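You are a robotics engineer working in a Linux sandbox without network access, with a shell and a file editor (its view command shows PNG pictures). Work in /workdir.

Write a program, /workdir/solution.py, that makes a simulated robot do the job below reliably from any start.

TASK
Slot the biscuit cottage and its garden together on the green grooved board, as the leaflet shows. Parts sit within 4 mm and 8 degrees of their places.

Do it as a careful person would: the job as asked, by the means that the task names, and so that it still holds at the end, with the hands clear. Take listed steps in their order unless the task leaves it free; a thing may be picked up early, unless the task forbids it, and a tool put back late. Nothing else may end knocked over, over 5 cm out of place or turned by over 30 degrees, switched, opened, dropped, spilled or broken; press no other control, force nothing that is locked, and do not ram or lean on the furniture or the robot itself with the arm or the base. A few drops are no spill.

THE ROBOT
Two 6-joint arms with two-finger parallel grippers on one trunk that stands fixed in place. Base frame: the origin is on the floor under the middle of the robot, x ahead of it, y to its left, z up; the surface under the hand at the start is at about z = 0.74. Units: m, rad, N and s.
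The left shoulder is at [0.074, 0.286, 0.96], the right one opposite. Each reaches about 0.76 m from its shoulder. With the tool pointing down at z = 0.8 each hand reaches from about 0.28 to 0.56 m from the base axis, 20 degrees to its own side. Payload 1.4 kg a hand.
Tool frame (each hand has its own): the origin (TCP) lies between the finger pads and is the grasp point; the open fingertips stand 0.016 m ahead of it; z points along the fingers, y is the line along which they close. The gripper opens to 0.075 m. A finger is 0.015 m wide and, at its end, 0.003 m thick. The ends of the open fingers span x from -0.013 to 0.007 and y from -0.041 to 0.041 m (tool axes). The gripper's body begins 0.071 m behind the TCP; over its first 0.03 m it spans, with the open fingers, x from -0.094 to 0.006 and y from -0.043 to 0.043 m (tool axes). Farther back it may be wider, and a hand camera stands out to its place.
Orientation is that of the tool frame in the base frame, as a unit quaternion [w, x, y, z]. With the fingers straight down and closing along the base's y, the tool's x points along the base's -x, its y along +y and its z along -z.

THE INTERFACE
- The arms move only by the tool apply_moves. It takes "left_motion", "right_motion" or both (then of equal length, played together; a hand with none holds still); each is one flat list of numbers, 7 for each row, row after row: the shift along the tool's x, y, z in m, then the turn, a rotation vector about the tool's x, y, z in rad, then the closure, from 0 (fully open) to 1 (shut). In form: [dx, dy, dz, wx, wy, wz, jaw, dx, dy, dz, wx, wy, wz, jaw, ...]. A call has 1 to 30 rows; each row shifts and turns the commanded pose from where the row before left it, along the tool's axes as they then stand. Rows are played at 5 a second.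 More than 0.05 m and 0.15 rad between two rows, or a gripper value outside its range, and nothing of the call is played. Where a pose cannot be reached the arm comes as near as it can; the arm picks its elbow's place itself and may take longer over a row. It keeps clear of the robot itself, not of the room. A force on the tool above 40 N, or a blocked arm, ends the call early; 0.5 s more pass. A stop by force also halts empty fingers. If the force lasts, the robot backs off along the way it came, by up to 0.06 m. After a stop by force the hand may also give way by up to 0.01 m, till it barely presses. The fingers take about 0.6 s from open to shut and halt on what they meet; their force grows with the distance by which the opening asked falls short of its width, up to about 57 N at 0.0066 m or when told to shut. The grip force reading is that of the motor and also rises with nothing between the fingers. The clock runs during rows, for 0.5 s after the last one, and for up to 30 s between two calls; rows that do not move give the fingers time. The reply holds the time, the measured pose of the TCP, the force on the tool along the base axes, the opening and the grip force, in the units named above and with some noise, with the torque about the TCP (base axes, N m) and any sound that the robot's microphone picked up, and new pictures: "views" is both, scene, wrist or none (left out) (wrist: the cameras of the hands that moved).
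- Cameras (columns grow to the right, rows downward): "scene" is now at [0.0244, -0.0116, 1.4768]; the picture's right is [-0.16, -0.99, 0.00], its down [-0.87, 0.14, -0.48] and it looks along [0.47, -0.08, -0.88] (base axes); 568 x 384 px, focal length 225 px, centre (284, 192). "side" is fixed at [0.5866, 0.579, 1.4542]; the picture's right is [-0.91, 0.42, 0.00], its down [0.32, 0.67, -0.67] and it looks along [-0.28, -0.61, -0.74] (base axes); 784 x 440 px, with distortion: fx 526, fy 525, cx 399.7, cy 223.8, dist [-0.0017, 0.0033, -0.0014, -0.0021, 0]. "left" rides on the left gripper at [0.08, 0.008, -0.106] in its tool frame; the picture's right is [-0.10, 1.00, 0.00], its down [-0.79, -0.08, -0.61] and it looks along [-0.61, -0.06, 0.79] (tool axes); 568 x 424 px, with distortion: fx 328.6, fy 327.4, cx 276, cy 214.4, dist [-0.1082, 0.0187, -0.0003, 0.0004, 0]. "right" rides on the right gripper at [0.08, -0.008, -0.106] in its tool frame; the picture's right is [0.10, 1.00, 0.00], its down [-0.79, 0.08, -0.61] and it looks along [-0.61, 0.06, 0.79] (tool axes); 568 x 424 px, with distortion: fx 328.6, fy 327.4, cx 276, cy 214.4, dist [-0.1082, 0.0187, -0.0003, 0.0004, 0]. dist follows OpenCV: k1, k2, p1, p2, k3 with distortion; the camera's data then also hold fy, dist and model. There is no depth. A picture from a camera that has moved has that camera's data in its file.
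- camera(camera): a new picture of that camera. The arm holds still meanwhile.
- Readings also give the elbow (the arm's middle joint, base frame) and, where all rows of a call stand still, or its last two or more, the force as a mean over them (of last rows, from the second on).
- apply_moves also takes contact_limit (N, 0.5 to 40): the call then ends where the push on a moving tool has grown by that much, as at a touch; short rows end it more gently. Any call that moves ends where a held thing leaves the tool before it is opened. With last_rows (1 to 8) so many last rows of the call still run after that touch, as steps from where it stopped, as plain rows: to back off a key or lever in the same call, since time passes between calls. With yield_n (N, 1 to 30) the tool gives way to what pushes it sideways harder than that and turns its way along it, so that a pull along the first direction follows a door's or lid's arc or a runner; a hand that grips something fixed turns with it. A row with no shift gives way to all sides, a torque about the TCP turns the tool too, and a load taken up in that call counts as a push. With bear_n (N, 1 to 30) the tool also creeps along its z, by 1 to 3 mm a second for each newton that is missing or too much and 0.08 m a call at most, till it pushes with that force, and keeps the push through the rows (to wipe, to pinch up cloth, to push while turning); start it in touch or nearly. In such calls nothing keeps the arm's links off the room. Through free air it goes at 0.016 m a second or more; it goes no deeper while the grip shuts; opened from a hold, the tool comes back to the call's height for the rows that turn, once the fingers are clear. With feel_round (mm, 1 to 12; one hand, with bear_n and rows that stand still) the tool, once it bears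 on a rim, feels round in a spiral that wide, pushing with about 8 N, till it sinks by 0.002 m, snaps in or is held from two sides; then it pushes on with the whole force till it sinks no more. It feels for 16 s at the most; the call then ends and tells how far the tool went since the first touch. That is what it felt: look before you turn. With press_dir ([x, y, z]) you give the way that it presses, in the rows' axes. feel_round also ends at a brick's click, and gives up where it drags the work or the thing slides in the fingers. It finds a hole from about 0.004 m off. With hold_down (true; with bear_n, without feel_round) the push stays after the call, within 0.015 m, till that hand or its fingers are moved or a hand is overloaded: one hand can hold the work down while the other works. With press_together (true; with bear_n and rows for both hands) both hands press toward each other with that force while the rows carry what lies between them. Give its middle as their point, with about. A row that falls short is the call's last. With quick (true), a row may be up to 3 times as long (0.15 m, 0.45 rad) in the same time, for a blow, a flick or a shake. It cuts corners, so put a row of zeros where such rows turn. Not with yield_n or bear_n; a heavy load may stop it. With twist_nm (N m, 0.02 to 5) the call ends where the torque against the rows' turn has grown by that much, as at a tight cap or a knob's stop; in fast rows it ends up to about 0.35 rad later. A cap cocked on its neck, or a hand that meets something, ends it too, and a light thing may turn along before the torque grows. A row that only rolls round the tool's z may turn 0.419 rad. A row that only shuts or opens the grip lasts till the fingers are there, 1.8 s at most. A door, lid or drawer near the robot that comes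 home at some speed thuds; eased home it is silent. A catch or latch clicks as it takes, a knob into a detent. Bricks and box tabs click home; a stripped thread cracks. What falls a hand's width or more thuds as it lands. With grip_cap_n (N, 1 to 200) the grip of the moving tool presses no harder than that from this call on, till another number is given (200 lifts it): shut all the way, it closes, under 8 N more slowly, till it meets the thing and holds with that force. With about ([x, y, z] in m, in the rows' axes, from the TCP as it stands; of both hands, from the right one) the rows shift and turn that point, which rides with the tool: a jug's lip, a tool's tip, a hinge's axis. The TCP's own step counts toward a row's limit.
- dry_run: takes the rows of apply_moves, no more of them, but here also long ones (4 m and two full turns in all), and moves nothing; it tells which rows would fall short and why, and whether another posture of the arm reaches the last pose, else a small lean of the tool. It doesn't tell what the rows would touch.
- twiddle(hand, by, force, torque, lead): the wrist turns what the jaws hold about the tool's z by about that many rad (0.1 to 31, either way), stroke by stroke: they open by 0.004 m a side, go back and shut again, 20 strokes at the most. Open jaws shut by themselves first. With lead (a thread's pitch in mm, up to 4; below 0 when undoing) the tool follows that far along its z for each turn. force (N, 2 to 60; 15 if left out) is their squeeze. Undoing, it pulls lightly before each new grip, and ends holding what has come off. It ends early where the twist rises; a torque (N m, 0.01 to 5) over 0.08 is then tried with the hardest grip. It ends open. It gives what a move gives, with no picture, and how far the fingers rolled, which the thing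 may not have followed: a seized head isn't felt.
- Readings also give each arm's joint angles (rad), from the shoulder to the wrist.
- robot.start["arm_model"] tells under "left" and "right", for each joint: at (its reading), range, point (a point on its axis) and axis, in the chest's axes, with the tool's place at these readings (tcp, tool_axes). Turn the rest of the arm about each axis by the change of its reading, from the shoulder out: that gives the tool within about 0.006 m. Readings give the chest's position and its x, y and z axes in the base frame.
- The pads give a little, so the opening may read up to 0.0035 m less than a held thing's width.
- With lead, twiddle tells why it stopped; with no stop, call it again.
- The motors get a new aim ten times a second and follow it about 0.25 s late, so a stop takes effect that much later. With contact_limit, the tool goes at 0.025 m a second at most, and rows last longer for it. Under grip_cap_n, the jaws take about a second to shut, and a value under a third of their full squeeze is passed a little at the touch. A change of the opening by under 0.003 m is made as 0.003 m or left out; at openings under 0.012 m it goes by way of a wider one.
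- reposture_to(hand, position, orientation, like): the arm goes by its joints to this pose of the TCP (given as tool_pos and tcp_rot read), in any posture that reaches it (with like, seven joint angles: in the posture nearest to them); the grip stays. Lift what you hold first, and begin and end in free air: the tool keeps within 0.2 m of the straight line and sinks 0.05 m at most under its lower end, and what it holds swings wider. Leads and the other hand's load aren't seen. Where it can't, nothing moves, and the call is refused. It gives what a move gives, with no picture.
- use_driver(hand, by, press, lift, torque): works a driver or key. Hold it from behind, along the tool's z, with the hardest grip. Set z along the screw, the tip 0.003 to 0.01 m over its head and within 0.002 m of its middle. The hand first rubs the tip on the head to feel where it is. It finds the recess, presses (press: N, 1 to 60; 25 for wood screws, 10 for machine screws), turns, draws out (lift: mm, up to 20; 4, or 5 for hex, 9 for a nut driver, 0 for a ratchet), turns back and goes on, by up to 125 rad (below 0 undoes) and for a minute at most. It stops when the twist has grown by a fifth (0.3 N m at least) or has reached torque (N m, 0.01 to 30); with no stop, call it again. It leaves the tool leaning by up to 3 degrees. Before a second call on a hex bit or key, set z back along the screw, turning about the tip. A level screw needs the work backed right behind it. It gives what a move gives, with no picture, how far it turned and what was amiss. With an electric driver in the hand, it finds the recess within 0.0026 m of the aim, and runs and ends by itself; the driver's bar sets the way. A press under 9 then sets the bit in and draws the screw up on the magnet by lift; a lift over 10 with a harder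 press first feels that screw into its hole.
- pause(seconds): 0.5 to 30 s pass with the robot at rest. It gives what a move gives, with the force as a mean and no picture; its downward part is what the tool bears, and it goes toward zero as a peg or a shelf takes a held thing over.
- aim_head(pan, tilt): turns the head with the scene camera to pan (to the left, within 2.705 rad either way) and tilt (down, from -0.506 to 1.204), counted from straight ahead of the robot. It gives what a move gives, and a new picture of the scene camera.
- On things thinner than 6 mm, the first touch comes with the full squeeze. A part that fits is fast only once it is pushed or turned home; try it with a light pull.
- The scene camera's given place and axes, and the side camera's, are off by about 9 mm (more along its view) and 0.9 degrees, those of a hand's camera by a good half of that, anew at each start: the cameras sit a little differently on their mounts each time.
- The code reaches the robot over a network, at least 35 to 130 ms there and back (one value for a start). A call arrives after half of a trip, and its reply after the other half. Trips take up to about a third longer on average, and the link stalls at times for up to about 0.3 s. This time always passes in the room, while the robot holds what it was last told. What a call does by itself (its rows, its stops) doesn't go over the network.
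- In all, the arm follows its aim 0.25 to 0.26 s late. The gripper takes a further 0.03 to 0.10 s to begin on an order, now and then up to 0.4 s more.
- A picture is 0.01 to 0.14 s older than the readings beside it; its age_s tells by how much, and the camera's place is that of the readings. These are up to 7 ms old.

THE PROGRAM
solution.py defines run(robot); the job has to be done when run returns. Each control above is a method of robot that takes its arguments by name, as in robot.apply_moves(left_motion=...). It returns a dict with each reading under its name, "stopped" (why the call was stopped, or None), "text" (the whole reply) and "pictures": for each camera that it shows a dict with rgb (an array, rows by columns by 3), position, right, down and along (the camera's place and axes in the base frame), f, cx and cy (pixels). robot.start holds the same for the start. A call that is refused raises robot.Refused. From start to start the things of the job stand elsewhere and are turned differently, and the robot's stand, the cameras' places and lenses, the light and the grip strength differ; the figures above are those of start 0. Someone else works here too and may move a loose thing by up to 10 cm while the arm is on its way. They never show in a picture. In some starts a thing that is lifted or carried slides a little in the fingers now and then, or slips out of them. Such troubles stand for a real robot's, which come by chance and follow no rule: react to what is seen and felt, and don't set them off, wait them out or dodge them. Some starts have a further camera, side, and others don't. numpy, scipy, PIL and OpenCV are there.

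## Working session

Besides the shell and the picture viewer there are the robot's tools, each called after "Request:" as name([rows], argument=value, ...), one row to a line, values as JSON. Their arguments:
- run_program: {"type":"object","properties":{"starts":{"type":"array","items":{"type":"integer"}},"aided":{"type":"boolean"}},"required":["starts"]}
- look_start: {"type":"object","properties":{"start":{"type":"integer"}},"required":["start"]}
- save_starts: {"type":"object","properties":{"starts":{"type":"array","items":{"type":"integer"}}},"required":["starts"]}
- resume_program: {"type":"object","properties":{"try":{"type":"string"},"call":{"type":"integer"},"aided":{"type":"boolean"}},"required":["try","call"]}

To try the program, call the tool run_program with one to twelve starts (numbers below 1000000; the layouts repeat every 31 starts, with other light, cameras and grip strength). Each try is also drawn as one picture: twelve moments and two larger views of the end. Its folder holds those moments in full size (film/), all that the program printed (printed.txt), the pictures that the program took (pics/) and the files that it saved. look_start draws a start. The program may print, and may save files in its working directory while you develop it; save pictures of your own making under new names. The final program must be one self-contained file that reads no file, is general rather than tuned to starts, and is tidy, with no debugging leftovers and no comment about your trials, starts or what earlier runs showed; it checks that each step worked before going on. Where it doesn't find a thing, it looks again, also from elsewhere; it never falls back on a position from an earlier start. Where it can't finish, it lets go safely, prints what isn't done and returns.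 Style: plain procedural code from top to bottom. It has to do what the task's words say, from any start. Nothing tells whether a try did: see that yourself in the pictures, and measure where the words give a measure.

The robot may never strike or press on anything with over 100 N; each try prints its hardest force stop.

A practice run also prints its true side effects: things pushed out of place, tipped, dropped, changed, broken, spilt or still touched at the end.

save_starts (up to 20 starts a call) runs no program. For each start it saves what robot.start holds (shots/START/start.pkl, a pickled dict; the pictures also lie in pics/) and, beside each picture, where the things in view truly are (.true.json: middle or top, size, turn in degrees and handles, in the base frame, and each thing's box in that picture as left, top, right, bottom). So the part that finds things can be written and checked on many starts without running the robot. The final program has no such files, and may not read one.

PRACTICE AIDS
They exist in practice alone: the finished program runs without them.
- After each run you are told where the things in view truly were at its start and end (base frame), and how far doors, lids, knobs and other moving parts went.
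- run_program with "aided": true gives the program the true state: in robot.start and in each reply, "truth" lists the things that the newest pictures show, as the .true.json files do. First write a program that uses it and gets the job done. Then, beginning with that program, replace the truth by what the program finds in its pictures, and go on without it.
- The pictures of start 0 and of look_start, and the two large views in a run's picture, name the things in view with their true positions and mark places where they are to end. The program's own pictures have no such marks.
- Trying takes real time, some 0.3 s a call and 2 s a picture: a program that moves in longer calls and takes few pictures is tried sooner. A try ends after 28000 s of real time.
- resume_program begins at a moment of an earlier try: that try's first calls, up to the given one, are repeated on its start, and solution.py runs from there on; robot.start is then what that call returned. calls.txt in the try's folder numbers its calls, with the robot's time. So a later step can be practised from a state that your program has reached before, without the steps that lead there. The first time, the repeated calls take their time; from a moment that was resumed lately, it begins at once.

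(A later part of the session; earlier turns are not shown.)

```bash
cd /workdir && cat src/i_look.py src/j_job.py
```

```text
# ---------------------------------------------------------------- looking for things

NUDGED = (on_table(3, 2), on_table(10, 7))
CELL = 3 * MM
NOWHERE = shift(0.4, 0, 0)


def look(world, camera):
    """A new view from this camera."""
    view = make_view(world["robot"].camera(camera=camera)["pictures"][camera])
    view["camera"] = camera + " camera"
    if view["camera"] not in world["things"]:
        put(world, view["camera"], None, None, view["pose"], HEAD_ERROR)
    view["pose"] = pose_of(world, view["camera"])
    return view


def painted(view, bodies, points):
    """The colour, as its difference from the mat's, that the bodies show toward each of these points."""
    eye = view["pose"][:3, 3]
    paint = cast(bodies, eye, unit(points.reshape(-1, 3) - eye))[1].reshape(points.shape[:2])
    return tones(RGB)[paint, 1:] - tones(RGB[PAINT["mat"]])[1:], paint


def level_grid(middle, half, z):
    line = np.arange(-round(half / CELL), round(half / CELL) + 1) * CELL
    return np.stack(np.meshgrid(middle[0] + line, middle[1] + line, [z], indexing="ij"), -1)[:, :, 0]


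def unexplained(world, view, names, grid):
    """The picture's colours on this grid, blank wherever things other than those named account for them."""
    expected, paint = painted(view, occluders(world, view["camera"], names), grid)
    pixels = project(view, grid.reshape(-1, 3)).reshape(*grid.shape[:2], 2)
    seen = sample(view["tones"], pixels)[..., 1:]
    shown = in_picture(view, pixels, 1) & (paint != PAINT["finger"])
    whites = view["tones"][(view["tones"][..., 0] > np.median(view["tones"][..., 0]))
                           & (np.abs(view["tones"][..., 1:]).max(-1) < 0.2)]
    seen = seen - (np.median(whites[:, 1:], axis=0) if len(whites) else 0)
    for number in np.unique(paint):
        colour = (tones(RGB[number]) - tones(RGB[PAINT["mat"]]))[1:]
        share = np.clip(seen @ colour / (colour @ colour + 1e-6), 0, 1.3)
        alike = np.linalg.norm(seen - share[..., None] * colour, axis=-1) < 0.06 + 0.18 * np.linalg.norm(colour)
        shown &= ~(alike & (cv2.dilate((paint == number).astype(np.uint8), np.ones((5, 5))) > 0))
    return (seen * shown[..., None]).astype(np.float32)


def sightings(world, view, name, rest, middle, half):
    """The likeliest poses of a thing that lies as rest does, near middle; best first, each with its score."""
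    names = [name, *children(world, name)]
    bodies = [dict(body, pose=inv(pose_of(world, name)) @ body["pose"]) for body in bodies_of(world, names)]
    skin = carry(rest, skin_of(bodies[name in RACK_GROOVES:]))
    radius, level = np.linalg.norm(skin[:, :2], axis=1).max() + 0.01, TABLE_Z + skin[:, 2].mean()
    patch = level_grid(middle, radius, level)
    seen = unexplained(world, view, names, level_grid(middle, half + radius, level))
    kind = world["things"][name]["kind"]
    found = []
    for heading in np.arange(0, {"gumdrop": 1, "roof": 180}.get(kind, 360), 6 if radius > 0.09 else 10) * DEG:
        pose = shift(*middle[:2], TABLE_Z) @ turn(z=heading) @ rest
        colours, _ = painted(view, [dict(body, pose=pose @ body["pose"]) for body in bodies], patch)
        colours = cv2.GaussianBlur(colours, (0, 0), 0.8)
        mask = cv2.dilate((np.abs(colours).max(-1) > 0.1).astype(np.float32), np.ones((7, 7)))
        score = 2 * cv2.matchTemplate(seen, colours, cv2.TM_CCORR) / (
            cv2.matchTemplate((seen ** 2).sum(-1), mask, cv2.TM_CCORR) + (colours ** 2).sum() + 1e-6)
        for cell in np.argwhere((score == cv2.dilate(score, np.ones((9, 9)))) & (score > 0.3)):
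            found.append((score[tuple(cell)], shift(*(cell - (np.array(score.shape) - 1) / 2) * CELL) @ pose))
    return sorted(found, key=lambda sighting: -sighting[0])


def distinct(found, count):
    """The first few of these sightings that differ in place or heading."""
    kept = []
    for score, pose in sorted(found, key=lambda sighting: -sighting[0]):
        if all(np.linalg.norm(pose[:3, 3] - k[:3, 3]) > 0.02 or pose[:3, 0] @ k[:3, 0] < 0.8 for _, k in kept):
            kept.append((score, pose))
    return kept[:count]


def viewpoints(world, hand, point, distances, elevations, count=600):
    """Random reachable joint angles at which the hand's camera has this point in the clear part of its picture."""
    random, mount = world["random"], world["things"][hand + " camera"]["local"]
    bearing = np.arctan2(*(point - SHOULDER[hand][:3, 3])[1::-1])
    for _ in range(count):
        sight = turn(z=bearing + random.uniform(-1.9, 1.9)) @ turn(y=np.pi / 2 + random.uniform(*elevations) * DEG)
        camera = (shift(*point) @ sight @ shift(z=-random.uniform(*distances)) @ turn(z=random.uniform(-np.pi, np.pi))
                  @ turn(x=-random.uniform(6, 20) * DEG))
        if strain(world, hand, camera @ inv(mount)) < 0.3:
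            yield joints_for(shoulder_of(world, hand), camera @ inv(mount)), camera


def watch(world, hand, names, distances=(0.2, 0.36), elevations=(20, 60), unlike=None):
    """Moves this hand to where its camera sees the most of these things, and otherwise than from the point unlike."""
    movers = bodies_of(world, names)
    around = surroundings(world, [], arm_now(world, other(hand)))
    others = bodies_of(world, all_but(world, names)) + arm_now(world, other(hand))
    shoulder, middle, choices = shoulder_of(world, hand), skin_of(movers).mean(0), []
    for joints, camera in viewpoints(world, hand, middle, distances, elevations, 3000):
        if arm_gap(around, shoulder, joints, FULL_OPENING) > 20 * MM:
            edges = visible_edges(dict(world["lens"][hand], pose=camera), movers,
                                  others + arm_bodies(shoulder, joints, FULL_OPENING)[:3])
            sight = unit(middle - camera[:3, 3])
            score = edges["weight"].sum() / np.sqrt(np.linalg.norm(middle - camera[:3, 3])) if edges else 0
            if world["things"][names[0]]["kind"] in HALF_OUTLINES:
                score *= 0.3 + abs(sight @ movers[0]["pose"][:3, 1])
            if unlike is not None:
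                score *= 0.2 + np.linalg.norm(np.cross(sight, unit(middle - unlike)))
            choices.append((score, joints))
        if len(choices) == 20:
            break
    choices.sort(key=lambda choice: -choice[0])
    return any(score > 0 and travel(world, hand, joints, FULL_OPENING) for score, joints in choices[:4])


def fits(share):
    return share is not None and share >= GOOD_SHARE


def calibrate(world, hand):
    """Learns the arm's errors from views of the board in widely differing postures; True if enough of them fit."""
    around = surroundings(world, [], arm_now(world, other(hand)))
    choices = [joints for joints, _ in viewpoints(world, hand, pose_of(world, "board")[:3, 3], (0.22, 0.3), (45, 90))
               if arm_gap(around, shoulder_of(world, hand), joints, FULL_OPENING) > 0.035]
    postures = []
    while choices and len(postures) < 5:
        postures.append(max(choices, key=lambda joints: min(np.linalg.norm(joints - p) for p in postures or [PARK[hand]])))
    postures.sort(key=lambda joints: joints[5])
    return sum(travel(world, hand, joints, FULL_OPENING) and fits(track(world, look(world, hand), "board"))
               for joints in postures) >= 3


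def nearest_first(point):
    return HANDS if point[1] > -0.02 else HANDS[::-1]


def inspect(world, name):
    """Takes a close look at a thing; True if it is there."""
    names = children(world, name) + [name] * (name not in RACK_GROOVES)
    return any(watch(world, hand, names, (0.2, 0.28), (35, 80)) and fits(track(world, look(world, hand), name, NUDGED))
               for hand in nearest_first(pose_of(world, name)[:3, 3]))


def lay_down(world, name, pose):
    """Notes a thing as lying free on the table at about this pose."""
    kind = world["things"][name]["kind"]
    turned = adjoint(inv(pose) @ shift(*pose[:3, 3]))
    put(world, name, kind, None, pose, turned @ on_table(5, 4) @ turned.T)


def head_sightings(world, view, name):
    return distinct([sighting for y in (-0.32, 0, 0.32)
                     for sighting in sightings(world, view, name, np.eye(4), (0.42, y), 0.24)], 3)


def survey(world):
    """Finds the kit from the head, and with the board learns how the arms and their cameras truly stand."""
    put(world, "board", "board", None, NOWHERE, on_table(5, 4))
    for rack in RACK_GROOVES:
        put_rack(world, rack, NOWHERE, on_table(5, 4))
    for kind in ("roof", "gumdrop"):
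        for number in (1, 2):
            put(world, f"{kind} {number}", kind, None, NOWHERE, on_table(5, 4))
    mark_room(world)
    for hand in HANDS:
        park(world, hand)
    world["robot"].aim_head(pan=0.0, tilt=1.05)
    view = look(world, "scene")
    for name in children(world, None):
        found = head_sightings(world, view, name)
        if found:
            lay_down(world, name, found[0][1])
            track(world, view, name)
    mark_room(world)
    for hand in HANDS:
        if not (calibrate(world, hand) and park(world, hand)):
            return False
    for name in children(world, None)[1:]:
        inspect(world, name)
    mark_room(world)
    return True


# ---------------------------------------------------------------- taking and setting parts

IN_HAND = spread(1.5, 0.6, 1.5, 0.6, 2, 0.6)
SLIDES = (spread(4, 0.3, 4, 0.5, 6, 0.5), spread(10, 0.5, 10, 2, 18, 2))
SETTLED = spread(0.8, 0.8, 0.8, 1.5, 1, 1)
UNSETTLED = (spread(3, 3, 5, 5, 5, 4),)


def standoff(world, hand, name, tool, opening):
    """The pose, just clear of the part, from which the fingers slide straight onto it at this tool pose."""
    shoulder, around = shoulder_of(world, hand), surroundings(world, [name])
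    part, out = cKDTree(skin_of(bodies_of(world, [name]))), way_out(pose_of(world, name))
    options = [(-np.inf, shift(*out * 0.02) @ tool)]
    for way in (out, unit(out - tool[:3, 2]), -tool[:3, 2]):
        room = 12 * MM
        for far in np.arange(0.02, 0.11, 0.01):
            pose = shift(*way * far) @ tool
            if strain(world, hand, pose) == np.inf:
                break
            joints = joints_for(shoulder, pose)
            room = min(room, arm_gap(around, shoulder, joints, opening))
            clear = min(part.query(skin_of(arm_bodies(shoulder, joints, 0)[:2]))[0].min(), 18 * MM)
            options.append((room + clear - far / 20, pose))
    return max(options, key=lambda option: option[0])[1]


def holding(world, hand, grip):
    return -5 * MM < world["reading"][hand + "_grip_width"] - grip["width"] < 4 * MM


def in_part_axes(world, name, cov):
    """A covariance given at the tool, as one of the part that it holds."""
    turned = adjoint(inv(world["things"][name]["local"]))
    return turned @ cov @ turned.T


def take(world, plan):
    """Looks for the part once more, grips it and lifts it out of its seat; True if the hand then holds it."""
    hand, grip, name = plan["hand"], plan["grip"], plan["pick"]["name"]
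    kind, group = world["things"][name]["kind"], world["things"][name]["parent"] or name
    opening, tool = opening_for(grip, 8 * MM), plan["pick"]["likeness"] @ grip["tool"]
    planned = pose_of(world, name) @ tool
    away = standoff(world, hand, name, planned, opening) @ inv(planned)
    if not travel(world, hand, joints_for(shoulder_of(world, hand), away @ planned), opening):
        return False
    view = look(world, hand)
    if not fits(track(world, view, group, NUDGED)):
        return False
    goal = pose_of(world, name) @ tool
    if np.linalg.norm(to_six(inv(planned) @ goal) * (1, 1, 1, 0.1, 0.1, 0.1)) > 12 * MM:
        return False
    if not (reach(world, hand, away @ goal, np.array([3, 1.2, 6]) * MM)
            and reach(world, hand, shift(*away[:3, 3] * 0.35) @ goal, np.array([3, 1.2, 4]) * MM, 2)
            and reach(world, hand, goal, np.array([2, 1, 1.5]) * MM, 3)):
        return False
    out = way_out(pose_of(world, name))
    set_opening(world, hand, 0)
    play(world, hand, [world["aim"][hand]], grip_cap_n=5 if kind == "gumdrop" else 14 if grip["face"] else 11)
    if not holding(world, hand, grip):
        set_opening(world, hand, opening)
        play(world, hand, [])
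        reach(world, hand, away @ goal, 6 * MM)
        return False
    off = to_six(inv(pose_of(world, name) @ tool) @ pose_of(world, hand)) * (1, 0, 1, 0, 1, 0)
    world["things"][name].update(parent=hand, local=inv(grip["tool"] @ from_six(off)))
    reset_unknowns(world, name, in_part_axes(world, name, IN_HAND))
    if group != name:
        loosen(world, group, on_table(0.7, 0.4))
    reach(world, hand, shift(*out * (plan["pick"]["entry"] + HOVER + 4 * MM)) @ pose_of(world, hand), 4 * MM, 2)
    return True


def offset_from(world, name, target, way):
    """How high the part is above the target pose, and the most that a point near its foot is aside of it."""
    skin = SKINS[world["things"][name]["kind"]]
    points = skin[skin[:, 2] < 30 * MM][::7]
    off = carry(pose_of(world, name), points) - carry(target, points)
    return (off @ way).mean(), np.linalg.norm(off - np.outer(off @ way, way), axis=1).max()


def line_up(world, hand, name, target, way, entry):
    """Brings the held part to rest just above its seat; True if it is then in line with it."""
    goal = target @ inv(world["things"][name]["local"])
    for _ in range(8):
        height, aside = offset_from(world, name, target, way)
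        if aside < 0.9 * MM and height < entry + 8 * MM:
            break
        if not glide(world, hand, shift(*way * np.clip(height - MM, entry + 4 * MM, entry + 7 * MM)) @ goal):
            return False
    return offset_from(world, name, target, way)[1] < 2.5 * MM


def lower(world, hand, name, target, way):
    """Feeds the held part in, step by step, with a firmer push and a wiggle where it catches; True once it is down."""
    goal = target @ inv(world["things"][name]["local"])
    height, stalls = offset_from(world, name, target, way)[0], 0
    while height > (3.5 if stalls > 1 else 1.2) * MM:
        if stalls == 4 or not glide(world, hand, shift(*way * (max(height - 8 * MM, 0) - stalls * 3 * MM)) @ goal, 4 * MM):
            return False
        if stalls > 1 and height - offset_from(world, name, target, way)[0] < 1.5 * MM:
            wiggle(world, hand, way, stalls * 2.5 * MM)
        before, height = height, offset_from(world, name, target, way)[0]
        stalls = stalls + 1 if before - height < 1.5 * MM else 0
    return True


def look_at_held(world, cameras, name, group):
    """Measures the held part against what it goes into; True if a camera saw it."""
    seen = False
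    for camera in cameras:
        view = look(world, camera)
        if group:
            track(world, view, group, NUDGED)
        slides = () if seen else [in_part_axes(world, name, slide) for slide in SLIDES]
        seen |= fits(track(world, view, name, slides))
    return seen


def set_in(world, plan):
    """Carries the held part to its seat, feeds it in and lets go; True if it is then seen there."""
    hand, grip, name, seat = plan["hand"], plan["grip"], plan["pick"]["name"], plan["place"]
    group, local = seat["parent"], seat["local"] @ seat["tilt"] @ seat["likeness"]
    way = way_out(pose_of(world, group) @ seat["local"])
    above = shift(*way * (seat["entry"] + HOVER + 3 * MM))
    hover = above @ pose_of(world, group) @ local @ inv(world["things"][name]["local"])
    if not travel(world, hand, joints_for(shoulder_of(world, hand), hover)):
        return False
    cameras = [other(hand)] * watch(world, other(hand), [name], unlike=pose_of(world, hand + " camera")[:3, 3]) + [hand]
    for _ in range(5):
        look_at_held(world, cameras, name, group)
        target = pose_of(world, group) @ local
        if line_up(world, hand, name, target, way, seat["entry"]) and lower(world, hand, name, target, way):
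            break
        relax(world, hand)
        reach(world, hand, above @ pose_of(world, group) @ local @ inv(world["things"][name]["local"]), 4 * MM)
    else:
        return False
    relax(world, hand)
    opening = opening_for(grip, 4 * MM)
    set_opening(world, hand, opening)
    play(world, hand, [])
    put(world, name, world["things"][name]["kind"], group, seat["local"] @ seat["likeness"], SETTLED)
    if group:
        loosen(world, group, on_table(0.7, 0.4))
    reach(world, hand, standoff(world, hand, name, pose_of(world, hand), opening), 6 * MM, 2)
    view = look(world, cameras[0])
    if group:
        track(world, view, group, NUDGED)
    return fits(track(world, view, name, UNSETTLED))


def misfit(world, name, place):
    """How far a part is from this place on the board: its middle in mm, and its turn in degrees."""
    kind = world["things"][name]["kind"]
    off = inv(pose_of(world, "board") @ place) @ pose_of(world, name)
    middle = (SKINS[kind].min(0) + SKINS[kind].max(0)) / 2
    turned = min(np.linalg.norm(to_six(off @ likeness)[3:]) for likeness in likenesses(kind))
    return np.linalg.norm(carry(off, middle) - middle) / MM, (np.arccos(off[2, 2]) if kind == "gumdrop" else turned) / DEG


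def open_work(world, kind):
    """The places of this kind that are not yet filled, and the parts that are not yet in a place."""
    places, names = [], [name for name, thing in world["things"].items() if thing["kind"] == kind]
    for place in PLACES[kind]:
        there = [name for name in names if (np.array(misfit(world, name, place)) < (3.2, 6)).all()]
        if there:
            names.remove(there[0])
        else:
            places.append(place)
    return places, names


def build(world, kind):
    """Fills the places of one kind of part, the hardest first."""
    for _ in range(2 * len(PLACES[kind]) + 2):
        places, names = open_work(world, kind)
        plans = [plan for plan in (plan_route(world, kind, names, place) for place in places) if plan]
        if not plans:
            break
        plan = max(plans, key=lambda plan: plan["cost"])
        if take(world, plan):
            if not set_in(world, plan) and children(world, plan["hand"]):
                return False
    return not open_work(world, kind)[0]
```

```bash
cd /workdir && cat core.py devw.py devrun.py brief.py fake.py ed.py sol_dev.py plantest.py
```

```text
import glob
for _f in sorted(glob.glob('/workdir/src/*.py')): exec(compile(open(_f).read(),_f,'exec'))
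np.set_printoptions(suppress=True,linewidth=200)
def draw(view,movers,others,res=None,z=3,crop=None,flip=True):
    im=cv2.resize(view['rgb'].clip(0,255).astype('u1')[...,::-1],None,fx=z,fy=z,interpolation=cv2.INTER_CUBIC)
    e=visible_edges(view,movers,others)
    if e is not None:
        px=project(view,e['points']); f,c=find_edges(view,e,px,2.5); m=((f-px)*e['across']).sum(1)
        for p,a,cc,mm in zip(px,e['across'],c,m):
            t=np.array([a[1],-a[0]])*.7; col=(255,0,0) if cc>.2 and abs(mm)<1.1 else (255,0,255)
            cv2.line(im,tuple((((p-t+.5)*z-.5)*16).astype(int)),tuple((((p+t+.5)*z-.5)*16).astype(int)),col,1,cv2.LINE_AA,4)
    if flip: im=im[::-1,::-1]
    if crop is not None: im=im[crop[1]*z:crop[3]*z,crop[0]*z:crop[2]*z]
    return im
def toolpose(r,h):
    T=np.eye(4);q=r[h+'_tcp_rot'];T[:3,:3]=Rotation.from_quat([*q[1:],q[0]]).as_matrix();T[:3,3]=r[h+'_tool_pos'];return T

def plot(series,w=300,h=300,lim=None):
    im=np.full((h,w,3),255,'u1');a=np.concatenate(series);lo,hi=lim or (a.min(),a.max())
    for g in range(int(np.ceil(lo/5))*5,int(hi)+1,5): y=int(h-1-(g-lo)/(hi-lo)*(h-1));cv2.line(im,(0,y),(w,y),(220,220,220));cv2.putText(im,str(g),(0,y),0,.35,(0,0,0))
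    for s,c in zip(series,((0,0,0),(255,0,0),(0,0,255),(0,160,0))):
        P=np.c_[np.linspace(15,w-5,len(s)),h-1-(s-lo)/(hi-lo)*(h-1)].astype(int);cv2.polylines(im,[P],False,c,1,cv2.LINE_AA)
        for p in P: cv2.circle(im,tuple(p),2,c,-1)
    return im

def hs(l):
    H=max(i.shape[0] for i in l); return np.hstack([np.pad(i,((0,H-i.shape[0]),(0,0),(0,0))) for i in l])
def vs(l):
    W=max(i.shape[1] for i in l); return np.vstack([np.pad(i,((0,0),(0,W-i.shape[1]),(0,0))) for i in l])
from core import *
from lib0 import start,truth
import pickle
def kind_of(t): return t['name'].replace(' biscuit','').replace('grooved ','')
def rack_pose(T,rack):
    ks={k for k,*_ in RACK_GROOVES[rack]};P=[t for t in T if kind_of(t) in ks]
    yaw=np.median([t['yaw'] for t in P]);R=turn(z=yaw*DEG)
    u=[t for t in P if sum(k==kind_of(t) for k,*_ in RACK_GROOVES[rack])==sum(kind_of(q)==kind_of(t) for q in P)]
    c=np.mean([t['centre'] for t in u],0);m=np.mean([(x,y,0) for k,x,y,_ in RACK_GROOVES[rack] if k in map(kind_of,u)],0)*MM
    return shift(*(c-carry(R,m))[:2],TABLE_Z)@R
class Fake:
    def __init__(s,st): s.start=st
def true_world(st,T=None,robot=None,s=(.5,.4)):
    T=T or st['truth'];w=new_world(robot or Fake(st));n=0
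    for t in T:
        p=shift(*t['centre'][:2],TABLE_Z)@turn(z=t['yaw']*DEG)
        if kind_of(t)=='board': put(w,'board','board',None,p,on_table(*s))
        if kind_of(t)=='roof': n+=1;put(w,f'roof {n}','roof',None,p,on_table(*s))
    for r in RACK_GROOVES: put_rack(w,r,rack_pose(T,r),on_table(*s))
    return w
def view_of(w,r,c):
    v=make_view(r['pictures'][c]);v['camera']=c+' camera'
    if c not in HANDS and v['camera'] not in w['things']: put(w,v['camera'],None,None,v['pose'],HEAD_ERROR)
    v['pose']=pose_of(w,v['camera']);return v
def show(w,v,names=None,z=2,**k):
    v['pose']=pose_of(w,v['camera']);names=names or all_but(w,[])
    return draw(v,bodies_of(w,names),occluders(w,v['camera'],names),z=z,flip=v['camera'].split()[0] in HANDS,**k)
def load(run):
    import glob
    L=pickle.load(open(glob.glob(f'/workdir/runs/{run}*/log.pkl')[0],'rb'));return L
def at(L,i,key='world'):
    import copy
    e=L[i];w=copy.deepcopy(e.get(key,e['world']));p=dict(e['pic']);p['rgb']=cv2.imdecode(p['rgb'],1)
    v=make_view(p);v['camera']=e['camera']+' camera';v['pose']=pose_of(w,v['camera'])
    w['lens']={}
    for h in HANDS:
        q=dict(next(x for x in L if x['camera']==h)['pic']);q['rgb']=cv2.imdecode(q['rgb'],1);w['lens'][h]=make_view(q)
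    return w,v
"""dev wrapper: logs world snapshots at each picture, and prints what the helpers do"""
import sys,time,copy,pickle
import core
from core import *
LOG=[];T0=time.time()
def say(*a): print('%4d'%(time.time()-T0),*a,flush=True)
def snap(w): return copy.deepcopy({k:(v.astype('f8') if k=='cov' else v) for k,v in w.items() if k not in('robot','reading','lens')})|{'reading':{k:v for k,v in w['reading'].items() if k not in('pictures','arm_model')}}
def f(x,k=1e3,n=1): return np.round(np.asarray(x,float)*k,n)
def six(x): return '%s %s'%(f(x[:3]),f(x[3:],1/DEG))
class Spy:
    def __init__(s,r): s.r=r;s.start=r.start;s.Refused=r.Refused;s.n=0;s.truth=None
    def __getattr__(s,k):
        def call(**a):
            r=getattr(s.r,k)(**a);s.n+=1;s.last=r
            if r.get('truth'): s.truth=r['truth']
            ex=[l for l in r['text'].split('\n') if 'sound' in l or 'reach' in l]
            if r.get('stopped') or ex: say('  !! call',s.n,k,r.get('stopped'),ex)
            return r
        return call
def wrap(name,after):
    g=getattr(core,name)
    def h(*a,**k):
        r=g(*a,**k);after(r,*a,**k);return r
    setattr(core,name,h)
def _look(v,w,c):
    pic=dict(w['robot'].last['pictures'][c]);pic['rgb']=cv2.imencode('.png',pic['rgb'])[1]
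    LOG.append({'world':snap(w),'camera':c,'pic':pic,'call':w['robot'].n,'truth':w['robot'].truth});v['no']=len(LOG)-1
wrap('look',_look)
_track=core.track
def track_(w,v,name,*a,**k):
    b=inv(pose_of(w,v['camera']))@pose_of(w,name);l=w['things'][name]['local'].copy();r=_track(w,v,name,*a,**k)
    say('   pic',v.get('no'),v['camera'][:5],name,None if r is None else round(r,2),'rel',f(np.linalg.norm(to_six(inv(b)@inv(pose_of(w,v['camera']))@pose_of(w,name))[:3])),'own',six(to_six(inv(l)@w['things'][name]['local'])),true_off(w,name) if w['things'][name]['parent'] in('board',*HANDS) else '')
    if 'no' in v: LOG[v['no']]['after']=snap(w)
    return r
core.track=track_
wrap('travel',lambda r,w,h,*a,**k:say('  travel',h,r,f(pose_of(w,h)[:3,3],1,3),'lead',six(core.lead_of(w,h)),'call',w['robot'].n))
def main(robot,body):
    out=sys.stdout;sys.stdout=open('dev.txt','w',buffering=1)
    try: body(Spy(robot))
    except Exception:
        import traceback;traceback.print_exc(file=sys.stdout);traceback.print_exc(file=out)
    finally:
        pickle.dump(LOG,open('log.pkl','wb'));pickle.dump(STEPS,open('steps.pkl','wb'));sys.stdout=out
        pickle.dump([x for h in HANDS for x in [e for e in LOG if e['camera']==h][:1]],open('lens.pkl','wb'))
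def desc(p):
    T=p['grip']['tool'];return '%s %s %s%+d at %s tilt %d cost %.1f to %s %s'%(p['pick']['name'],p['hand'],'face' if p['grip']['face'] else 'edge',round(np.degrees(np.arctan2(T[2,0],-T[2,2]))),f(T[:3,3],n=0),round(to_six(p['place']['tilt'])[3]/DEG),p['cost'],p['place']['parent'],f(p['place']['local'][:2,3],n=0))
_take=core.take
def take_(w,p):
    say('TAKE',desc(p),'call',w['robot'].n);r=_take(w,p);say(' took',r,w['reading'][p['hand']+'_grip_width'],'call',w['robot'].n);return r
core.take=take_
def _set(r,w,p):
    n=p['pick']['name'];k=w['things'][n]['kind'];say(' set',r,n,'misfit',f(min(core.misfit(w,n,q) for q in PLACES[k]),1),'call',w['robot'].n,'t',w['reading']['t'])
wrap('set_in',_set)
_off=core.offset_from;TR=[]
def off_(w,n,t,way):
    r=_off(w,n,t,way);h=w['things'][n]['parent'];e='%.1f/%.1f/%.0f'%(r[0]*1e3,r[1]*1e3,-(pose_of(w,h)[:3,:3]@core.lead_of(w,h)[:3])@way*1e3)
    if not TR or TR[-1]!=e: TR.append(e)
    return r
core.offset_from=off_
def _low(r,*a): say('  lower',r,' '.join(TR));TR.clear()
wrap('lower',_low)
def _lin(r,*a): say('  line',r,' '.join(TR));TR.clear()
wrap('line_up',_lin)
wrap('wiggle',lambda r,*a:TR.append('W'))
wrap('watch',lambda r,w,h,n,*a,**k:say('  watch',h,r,'dist',f(np.linalg.norm((pose_of(w,h+' camera')-pose_of(w,n[0]))[:3,3]),n=0)))
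STEPS=[]
_open=core.open_work
def open_(w,k):
    if not STEPS or STEPS[-1]['call']!=w['robot'].n: STEPS.append({'call':w['robot'].n,'kind':k,'world':snap(w)})
    return _open(w,k)
core.open_work=open_
def restore(robot,run,call):
    import glob
    d=glob.glob(f'/workdir/runs/{run}*/')[0];S=[s for s in pickle.load(open(d+'steps.pkl','rb')) if s['call']==call][0]
    w=S['world'];w['robot']=robot;robot.n=call;w['lens']={}
    for h in HANDS:
        q=dict(next(x for x in pickle.load(open(d+'lens.pkl','rb')) if x['camera']==h)['pic']);q['rgb']=cv2.imdecode(q['rgb'],1);w['lens'][h]=make_view(q);LOG.append({'camera':h,'pic':dict(q,rgb=cv2.imencode('.png',q['rgb'])[1]),'world':snap(w)})
    return w,S['kind']
def true_off(w,name):
    '''true minus estimated place of a part's middle against the board (board axes, mm)'''
    T=w['robot'].truth
    if not T: return ''
    k=w['things'][name]['kind'];B=[t for t in T if 'board' in t['name']];P=[t for t in T if t['name'].startswith(k)]
    if not(B and P) or k not in SKINS or k=='board': return ''
    Bt=shift(*B[0]['centre'][:2],TABLE_Z)@turn(z=B[0]['yaw']*DEG)
    e=carry(inv(pose_of(w,'board'))@pose_of(w,name),(SKINS[k].min(0)+SKINS[k].max(0))/2)
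    t=min(P,key=lambda t:np.linalg.norm(carry(inv(Bt),np.array(t['centre']))-e))
    return 'TRUE-EST %s tilt %s/%.0f'%(f(carry(inv(Bt),np.array(t['centre']))-e),t['tilt'],np.degrees(np.arccos(pose_of(w,name)[2,2])))
def _reach(r,w,h,g,*a): say('   reach',r,six(to_six(inv(g)@pose_of(w,h))),'call',w['robot'].n)
wrap('reach',_reach)
import sys,re,glob
f=glob.glob(f'/workdir/runs/{sys.argv[1]}*/dev.txt')[0];L=open(f).read().split('\n')
a=int(sys.argv[2]) if len(sys.argv)>2 else 0;b=int(sys.argv[3]) if len(sys.argv)>3 else 1e9;full=len(sys.argv)>4
on=a>0
for l in L:
    on|='TAKE' in l
    m=re.match(r'\s*(\d+) ',l)
    if not on or (m and not a<=int(m[1])<=b): continue
    if not full:
        if re.search(r'travel \w+ True|reach True|watch \w+ True|took True',l): continue
        m2=re.search(r'pic \d+ .* (board|rack) ([\d.]+) rel ([\d.]+)',l)
        if m2 and float(m2[2])>.6 and float(m2[3])<4: continue
        if ' line True' in l: l=l[:16]+' n=%d '%(len(l.split())-3)+l.split()[-1]
        l=re.sub(r'own \[.*?\] \[.*?\]','',l) if (m3:=re.search(r'rel ([\d.]+)',l)) and float(m3[1])<3 else l
    print(re.sub(r'\s+',' ',l).replace('[ ','[').replace(' ]',']'))
"""a kinematic stand-in for the robot, to shake out plain errors before a real run"""
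from devw import *
import core,devrun,sys
class Bot:
    Refused=RuntimeError
    def __init__(s,n):
        s.start=start(n);s.T={h:read_pose(s.start,h) for h in HANDS};s.wd={h:.075 for h in HANDS};s.t=0;s.s=n;s.rows=0
    def reply(s):
        r={'stopped':None,'text':'','t':s.t}
        for h in HANDS:
            q=Rotation.from_matrix(s.T[h][:3,:3]).as_quat();r|={h+'_tool_pos':s.T[h][:3,3],h+'_tcp_rot':np.roll(q,1),h+'_grip_width':s.wd[h]}
        return r
    def apply_moves(s,**k):
        for h in HANDS:
            for row in np.reshape(k.get(h+'_motion',[]),(-1,7)):
                assert np.linalg.norm(row[:3])<.05 and np.linalg.norm(row[3:6])<.15
                s.T[h]=s.T[h]@from_six(row[:6]);s.wd[h]=max((1-row[6])*.075,0) if row[6]<1 else s.held;s.t+=.2
                if leeway(joints_for(SHOULDER[h],s.T[h]))<-.01: print('LIMIT',h,joints_for(SHOULDER[h],s.T[h]))
        s.t+=.5;return s.reply()
    def camera(s,camera): return {'text':'','pictures':{camera:s.start['pictures'][camera]}}
def go(n):
    b=Bot(n);r=devrun.Spy(b);w=true_world(b.start,truth(n),r);mark_room(w);g=pose_of(w,'garden rack')[:3,3]
    for i,(dx,dy) in enumerate(((-.17,.03),(.05,-.14))): put(w,f'gumdrop {i+1}','gumdrop',None,shift(max(g[0]+dx,.22),g[1]+dy,.74),on_table(1,1))
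    core.track=lambda *a,**k:1.;t=core.take
    def take(w,p): b.held=p['grip']['width'];return t(w,p)
    core.take=take
    for h in HANDS: core.park(w,h);core.calibrate(w,h);core.park(w,h)
    for k in ORDER: print('BUILT',k,core.build(w,k))
    core.take=t
if __name__=='__main__': go(int(sys.argv[1]))
def sub(f,*pairs):
    s=open('/workdir/src/'+f).read()
    for a,b in pairs:
        assert s.count(a)==1,(f,s.count(a),a)
        s=s.replace(a,b)
    open('/workdir/src/'+f,'w').write(s)
def redo(f,start,end,new):
    s=open('/workdir/src/'+f).read();a=s.index(start);b=s.index(end,a+1) if end else len(s)
    open('/workdir/src/'+f,'w').write(s[:a]+new+s[b:])
import sys; sys.path.insert(0,'/workdir')
import devrun,core
from devrun import say,f,six
def body(robot):
    w=core.new_world(robot)
    say('survey',core.survey(w))
    for n in core.children(w,None): say(n,six(core.to_six(core.pose_of(w,n))))
    for k in core.ORDER:
        if not core.build(w,k): say('FAILED',k);break
    for h in core.HANDS: core.park(w,h)
def run(robot): devrun.main(robot,body)
from devw import *
import time,sys
from multiprocessing import Pool
def desc(kind,p):
    T=p['grip']['tool'];lean=np.degrees(np.arctan2(T[2,0],-T[2,2]))
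    t=to_six(p['place']['tilt'])[3]/DEG
    return '%s%s%s%+03d%s %.1f'%(kind[:2],p['hand'][0].upper(),'f' if p['grip']['face'] else 'e',round(lean),'t%d'%-round(t) if abs(t)>1 else '',p['cost'])
def one(s):
    st=start(s);w=true_world(st,truth(s));mark_room(w);rng=np.random.default_rng(s+int(sys.argv[1])*100)
    for h in HANDS: w['bias'][h+' error']=rng.normal(0,.025,6)*(s>=0)
    g=pose_of(w,'garden rack')[:3,3]
    for i,(dx,dy) in enumerate(((-.17,.03),(.05,-.14))): put(w,f'gumdrop {i+1}','gumdrop',None,shift(max(g[0]+dx,.22),g[1]+dy,.74),on_table(1,1))
    out=[];t0=time.time()
    for kind in ORDER:
        free=list(PLACES[kind]);names=[n for n,t in w['things'].items() if t['kind']==kind]
        while free:
            if kind=='roof' and len(free)==1:
                T=w['things'][names[0]]['local']
                if T[0,3]<.25: T[0,3]=.28
            ps=[plan_route(w,kind,names,pl) for pl in free]
            k=int(np.argmax([p['cost'] if p else 99 for p in ps]));p=ps[k];n=p['pick']['name'] if p else names[0];o=''
            if p and p['place']['local'] is not free[k]:
                put(w,n,kind,p['place']['parent'],p['place']['local'],GROOVE_PLAY);o=desc(kind,p)+'>';p=plan_route(w,kind,[n],free[k])
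            put(w,n,kind,'board',free.pop(k),GROOVE_PLAY);names.remove(n)
            if not p or o or p['cost']>2.5: out.append(o+(desc(kind,p) if p else kind[:2]+' ******'))
    b=pose_of(w,'board')
    return '%2d %.2f %4d '%(s,b[0,3],np.degrees(np.arctan2(b[1,0],b[0,0])))+'|'.join(out)+' %ds'%(time.time()-t0)
if __name__=='__main__':
    for l in Pool(2).imap(one,list(map(int,sys.argv[2:])) or range(31)): print(l,flush=True)
```

```bash
cd /workdir && ls runs | tail -12 && ls runs/017_start7 | head -20 && python brief.py 017_start7 | head -150
```

```text
011_start2
011_start7
012_start7
013_start7
014_start7
015_start7
016_start7
017_start2
017_start4
017_start7
017_start9
018_start9
calls.txt
dev.txt
film
film.png
lens.pkl
log.pkl
pics
printed.txt
solution.py
steps.pkl
 89 TAKE cleft tree 8 right edge-28 at [-0. -3. 63.] tilt 0 cost 0.9 to board [82. 56.] call 40
 112 pic 18 left cleft tree 8 0.77 rel 1.9 TRUE-EST [-0.1 -0.3 -0.2] tilt 4/3
 113 pic 19 right cleft tree 8 0.63 rel 0.4 TRUE-EST [-0.3 -0.5 0.1] tilt 4/3
 115 line True n=3 12.2/0.6/-4
 119 lower True 12.2/0.6/-4 7.4/0.2/-1 7.0/0.9/6 -0.5/2.8/8
 124 pic 20 left cleft tree 8 0.82 rel 0.3 TRUE-EST [0.6 -1.3 -0.1] tilt 0/0
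 124 set True cleft tree 8 misfit [0.4 0.3] call 63 t 149.5
 125 TAKE wall 1 left face-28 at [0. 0. 50.] tilt 0 cost 0.9 to board [-9. 36.] call 63
 160 pic 22 right wall 1 0.76 rel 3.6 own [0.7 0.5 -0.3] [0.3 -0.1 0.2] TRUE-EST [1.8 -0. 0.] tilt 1/1
 161 pic 23 left wall 1 0.72 rel 1.3 TRUE-EST [0.2 -1.1 -0.8] tilt 1/0
 164 line True n=3 14.6/0.7/0
 170 lower True 14.6/0.7/0 8.7/2.0/2 8.4/1.6/10 1.3/3.3/11 1.7/2.9/9 1.4/2.6/11
 175 pic 24 right wall 1 0.81 rel 0.8 TRUE-EST [1.8 -0.8 0.6] tilt 0/1
 175 set True wall 1 misfit [0.7 1.2] call 87 t 201.3
 176 TAKE wall 2 left edge-21 at [-0. -2. 61.] tilt 0 cost 1.6 to board [-81. 36.] call 87
 199 pic 26 right wall 2 0.65 rel 5.4 own [-0.3 -2.6 -1.2] [-1.3 0.4 0.3] TRUE-EST [4.5 -0.8 1.6] tilt 1/2
 201 pic 27 left wall 2 0.46 rel 0.0 TRUE-EST [3.7 -0.6 1.1] tilt 1/2
 204 line True n=3 16.2/0.6/2
 226 lower False 16.2/0.6/2 9.1/1.8/3 8.1/2.2/10 7.4/3.3/17 7.0/3.4/20 W 5.5/10.4/18 5.9/10.3/13 5.7/10.3/16 5.6/10.3/19 W 5.1/9.8/18 5.0/9.9/21 W 3.6/11.7/20
 230 pic 28 right wall 2 0.74 rel 4.0 own [1.7 -2.4 2.6] [7.4 -1.7 -1.8] TRUE-EST [7.7 -1.2 2.6] tilt 3/8
 232 pic 29 left wall 2 0.5 rel 4.3 own [0.5 4. 1.] [-8.7 -0.1 1.9] TRUE-EST [1.6 -0.8 -0.6] tilt 3/3
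 237 line True n=5 14.2/0.4/-4
 241 lower True 14.2/0.4/-4 11.4/1.4/1 3.1/1.3/1 -0.0/0.4/1
 247 pic 30 right wall 2 0.84 rel 0.3 TRUE-EST [0.5 -0.6 0.2] tilt 0/1
 247 set True wall 2 misfit [0.4 0.7] call 129 t 270.8
 248 TAKE pointed tree 9 right edge-35 at [-0. -3. 63.] tilt 0 cost 1.3 to board [82. 56.] call 129
 273 pic 32 left pointed tree 9 0.82 rel 4.2 own [-0.2 1.7 -1.5] [0.4 0.3 -0.3] TRUE-EST [-2.5 -2.5 2.2] tilt 1/1
 275 pic 33 right pointed tree 9 0.67 rel 2.5 TRUE-EST [-0.5 -1.7 0.3] tilt 1/0
 277 line True n=3 78.2/0.7/0
 300 lower False 78.2/0.7/0 72.7/2.1/3 61.8/1.4/-0 52.9/0.3/-1 47.3/1.7/1 39.1/0.7/1 33.6/0.6/3 32.2/2.3/10 31.8/2.8/17 31.6/3.0/21 W 31.4/4.8/21 31.2/4.6/24 W 30.8/4.9/24
 306 pic 34 left pointed tree 9 0.8 rel 2.6 TRUE-EST [-1.5 -2. 1.5] tilt 1/1
 308 pic 35 right pointed tree 9 0.67 rel 0.2 TRUE-EST [-1.2 -1.8 1.1] tilt 1/1
 311 line True n=4 77.5/0.7/-0
 324 lower True 77.5/0.7/-0 72.4/0.9/2 62.9/1.2/1 54.1/0.8/0 44.7/1.5/-1 41.6/1.3/3 30.2/1.3/0 25.1/2.2/3 16.3/1.0/2 7.7/0.6/2 0.4/0.2/2
 329 pic 36 left pointed tree 9 0.92 rel 0.4 TRUE-EST [0.4 -1. 0.2] tilt 0/1
 329 set True pointed tree 9 misfit [0.5 0.6] call 179 t 353.6
 329 TAKE gable 3 left edge-42 at [-0. -4. 114.] tilt 0 cost 1.0 to board [-45. 70.] call 179
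 359 pic 38 right gable 3 0.73 rel 4.6 own [0.4 3.7 -0.9] [1.1 -0.2 -0.6] TRUE-EST [1.9 -2.1 -0.2] tilt 1/1
 361 pic 39 left gable 3 0.53 rel 1.6 TRUE-EST [1.8 -2.2 0.1] tilt 1/1
 363 line True n=3 63.9/0.4/-2
 377 lower True 63.9/0.4/-2 56.4/0.7/-2 49.0/2.0/-2 42.8/1.9/0 33.4/0.8/-1 24.9/0.5/-2 19.0/0.6/1 11.1/1.0/1 1.5/0.5/-1 0.3/0.3/-1
 383 pic 40 right gable 3 0.63 rel 0.6 TRUE-EST [1. -1. -0.3] tilt 0/0
 383 set True gable 3 misfit [0.5 0.4] call 207 t 407.2
 383 TAKE gable 4 left edge-35 at [-0. -3. 115.] tilt 0 cost 0.9 to board [-45. 1.] call 207
 386 pic 41 left house rack 0.52 rel 1.2 
 408 pic 42 right gable 4 0.68 rel 1.6 TRUE-EST [1.3 -1.8 -0.5] tilt 1/1
 410 pic 43 left gable 4 0.57 rel 1.3 TRUE-EST [1. -2. -0.6] tilt 1/1
 412 line True n=3 62.8/0.7/-5
 428 lower True 62.8/0.7/-5 56.3/1.2/-3 48.9/2.0/-3 42.8/1.3/-1 36.1/0.4/0 28.4/1.4/1 20.0/1.7/0 10.7/1.6/-1 4.7/0.6/1 0.1/0.4/1
 433 pic 44 right gable 4 0.53 rel 0.7 TRUE-EST [0.1 -0. -0.3] tilt 0/0
 433 set True gable 4 misfit [0.5 0.5] call 235 t 452.1
 433 TAKE roof 1 right edge-35 at [-9. 0. 17.] tilt 0 cost 0.6 to board [-10. 36.] call 235
 444 pic 45 right roof 1 0.99 rel 5.6 own [-0.1 0.7 0.] [0. -0. 0.] 
 465 pic 46 left roof 1 0.94 rel 5.8 own [2. -0.3 1.7] [-0.4 -0.4 0.1] TRUE-EST [0.7 -0.7 0.5] tilt 57/33
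 467 pic 47 right board 0.5 rel 2.3 
 468 pic 47 right roof 1 0.83 rel 0.6 TRUE-EST [0.9 -0.8 0.3] tilt 57/33
 474 line True n=8 16.7/0.2/0
 479 lower True 16.7/0.2/0 11.6/0.4/3 1.6/1.7/1 0.4/1.4/2
 484 pic 48 left roof 1 0.93 rel 0.9 TRUE-EST [0.8 -0.7 0.6] tilt 55/35
 484 set True roof 1 misfit [0.8 0.7] call 267 t 510.0
 484 TAKE roof 2 left edge+0 at [-0. 0. 16.] tilt 0 cost 0.0 to board [-80. 36.] call 267
 489 pic 49 left roof 2 0.95 rel 2.9 
 506 pic 50 right roof 2 0.97 rel 1.5 TRUE-EST [1.9 -0.7 -0.5] tilt 57/34
 508 pic 51 left roof 2 0.86 rel 1.2 TRUE-EST [1.6 -0.6 -0.2] tilt 57/34
 514 line True n=6 17.2/0.6/-3
 538 lower True 17.2/0.6/-3 13.5/1.2/1 11.8/2.5/8 10.7/3.5/14 9.5/5.1/18 8.1/6.1/20 W 2.6/9.5/15 3.2/5.5/9 2.8/5.3/11
 549 pic 52 right board 0.63 rel 13.3 own [13.7 -1.2 -0.] [0. 0. -0.7] 
 549 pic 52 right roof 2 0.36 rel 0.0 TRUE-EST [76.3 -0.1 -0.4] tilt 55/34
 549 set False roof 2 misfit [0. 0.] call 297 t 563.7
 550 TAKE toadstool 6 right edge-42 at [-0. -4. 29.] tilt 0 cost 1.4 to board [-85. -52.] call 297
 583 pic 54 left board 0.62 rel 4.0 own [-0.2 -0.1 -0.] [0. -0. -0.] 
 584 pic 54 left toadstool 6 0.74 rel 1.4 TRUE-EST [1.8 0.7 -1.4] tilt 0/0
 587 pic 55 right toadstool 6 0.71 rel 0.5 TRUE-EST [-0. -1.6 0.2] tilt 0/0
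 593 line True n=6 12.7/0.6/1
 597 lower True 12.7/0.6/1 8.4/1.3/4 1.0/1.5/5
 603 pic 56 left toadstool 6 0.89 rel 0.2 TRUE-EST [1.1 -1.2 0.1] tilt 0/0
 603 set True toadstool 6 misfit [0. 0.6] call 323 t 616.5
 604 TAKE frog 7 right edge-21 at [-0. -2. 44.] tilt 0 cost 0.8 to board [62. -34.] call 323
 629 pic 58 left frog 7 0.59 rel 0.9 TRUE-EST [1.5 -0.3 -0.2] tilt 0/0
 632 pic 59 right frog 7 0.37 rel 0.0 TRUE-EST [1.1 -0.6 0.] tilt 0/0
 636 line True n=4 15.1/0.7/3
 640 lower True 15.1/0.7/3 7.0/0.5/3 -0.1/0.2/3
 646 pic 60 left frog 7 0.69 rel 0.3 TRUE-EST [1.1 0. -0.2] tilt 0/0
 646 set True frog 7 misfit [0.3 0.1] call 344 t 655.2
 647 TAKE gumdrop 1 left edge-35 at [-10. 0. 19.] tilt 0 cost 0.5 to board [-45. 70.] call 344
 652 pic 61 left gumdrop 1 0.84 rel 3.6 own [0.9 2.9 0.] [0. 0. 1.7] 
 678 pic 62 right board 0.57 rel 1.4 
 678 pic 62 right gumdrop 1 0.98 rel 1.5 
 680 pic 63 left gumdrop 1 0.98 rel 0.5 
 683 line True n=3 23.0/0.8/1
 705 lower True 23.0/0.8/1 15.7/0.8/2 8.4/0.7/2 6.0/2.4/8 5.5/2.8/12 4.3/2.7/14 4.4/2.9/17 W 3.4/3.8/16
 711 pic 64 right board 0.57 rel 0.3 
 711 pic 64 right gumdrop 1 0.97 rel 8.8 own [1.6 -0.2 8.5] [0.7 -0.2 -0.1] 
 711 set True gumdrop 1 misfit [8.7 0.8] call 370 t 711.4
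 712 TAKE gumdrop 1 left edge-35 at [-10. 0. 19.] tilt 0 cost 0.6 to board [-45. 70.] call 370
 732 pic 66 right board 0.46 rel 0.0 
 733 pic 66 right gumdrop 1 0.97 rel 3.2 own [-0.6 -0.2 -0.5] [-0. 0.5 -0.] 
 735 pic 67 left board 0.55 rel 2.0 
 736 pic 67 left gumdrop 1 0.9 rel 2.3 
 737 line True n=2 22.5/0.7/-3
 751 lower True 22.5/0.7/-3 18.0/1.5/1 16.1/6.9/6 5.4/1.5/3 4.6/0.8/8 3.0/3.2/13 3.3/3.1/10 2.9/3.1/13
 759 pic 68 right board 0.57 rel 1.3 
 759 pic 68 right gumdrop 1 0.91 rel 8.7 own [1.9 0.3 8.3] [0.8 0.2 0.1] 
 759 set True gumdrop 1 misfit [8.5 0.8] call 396 t 751.8
 760 TAKE gumdrop 1 left edge-35 at [-10. 0. 19.] tilt 0 cost 0.6 to board [-45. 70.] call 396
 787 pic 70 right gumdrop 1 0.97 rel 2.7 
 790 pic 71 left board 0.6 rel 0.8 
 790 pic 71 left gumdrop 1 0.97 rel 1.4 
 791 line True n=2 22.2/0.6/-2
 830 lower True 22.2/0.6/-2 17.5/1.0/2 8.1/0.6/0 5.7/2.7/6 5.1/2.8/11 5.4/2.8/15 4.0/2.8/17 W 3.6/3.5/16 4.7/2.1/12 2.6/2.2/12 3.5/2.4/10 3.5/2.4/13 2.2/3.5/15 W 2.2/3.6/15
 836 pic 72 right gumdrop 1 0.95 rel 7.6 own [1. 1.9 7.2] [-1. 0.5 0.1] 
 836 set True gumdrop 1 misfit [7.5 1.1] call 428 t 810.6
 837 TAKE gumdrop 1 left edge-35 at [-10. 0. 19.] tilt 0 cost 0.6 to board [-45. 70.] call 428
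 859 pic 74 right board 0.59 rel 1.2 
 859 pic 74 right gumdrop 1 0.97 rel 1.5 
 861 pic 75 left board 0.6 rel 0.7 
 861 pic 75 left gumdrop 1 0.98 rel 0.2 
 862 line True n=2 23.4/0.8/0
 894 lower False 23.4/0.8/0 17.5/0.4/2 8.7/0.7/1 5.9/2.2/6 5.0/2.7/11 4.6/2.5/15 4.3/2.6/17 W 4.3/3.2/17 4.1/3.3/20 W 4.0/3.7/20
 902 pic 76 right gumdrop 1 0.97 rel 1.5 
 904 pic 77 left board 0.58 rel 1.2 
 904 pic 77 left gumdrop 1 0.94 rel 0.4 
 908 line True n=4 23.2/0.5/1
 938 lower False 23.2/0.5/1 14.2/0.7/1 6.9/0.6/1 6.0/2.7/7 4.7/3.8/15 4.8/3.4/18 W 4.7/3.5/17 4.5/3.6/20 W 4.4/4.3/20
 946 pic 78 right gumdrop 1 1.0 rel 1.4 
 948 pic 79 left board 0.58 rel 1.2 
 948 pic 79 left gumdrop 1 0.98 rel 0.2 
 951 line True n=3 19.8/0.7/-1
 985 lower False 19.8/0.7/-1 14.5/0.2/1 6.6/0.6/1 6.1/2.4/7 4.8/3.1/15 4.7/2.9/18 W 4.7/3.4/18 4.4/3.5/20 W 4.6/4.5/20
 991 pic 80 right gumdrop 1 0.97 rel 0.8 
 994 pic 81 left board 0.58 rel 1.3 
 994 pic 81 left gumdrop 1 0.92 rel 0.1 
 996 line True n=2 22.1/0.9/-4
1040 lower False 22.1/0.9/-4 14.1/0.5/-4 12.0/0.6/2 6.5/1.4/4 5.4/2.6/10 4.8/2.7/15 4.8/2.7/18 W 4.9/3.1/18 4.5/3.0/20 W 4.6/4.0/20
1048 pic 82 right gumdrop 1 0.97 rel 1.1 
1051 pic 83 left board 0.57 rel 1.0 
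1051 pic 83 left gumdrop 1 0.94 rel 0.1 
1054 line True n=3 20.8/0.5/-3
1098 lower False 20.8/0.5/-3 16.7/0.4/1 8.3/1.2/1 6.0/2.7/6 5.0/2.8/11 5.2/2.3/15 5.0/2.5/18 W 5.0/3.2/18 4.8/3.5/21 W 5.2/4.3/21
1105 set False gumdrop 1 misfit [28.6 0.2] call 513 t 957.6
1105 FAILED gumdrop
```

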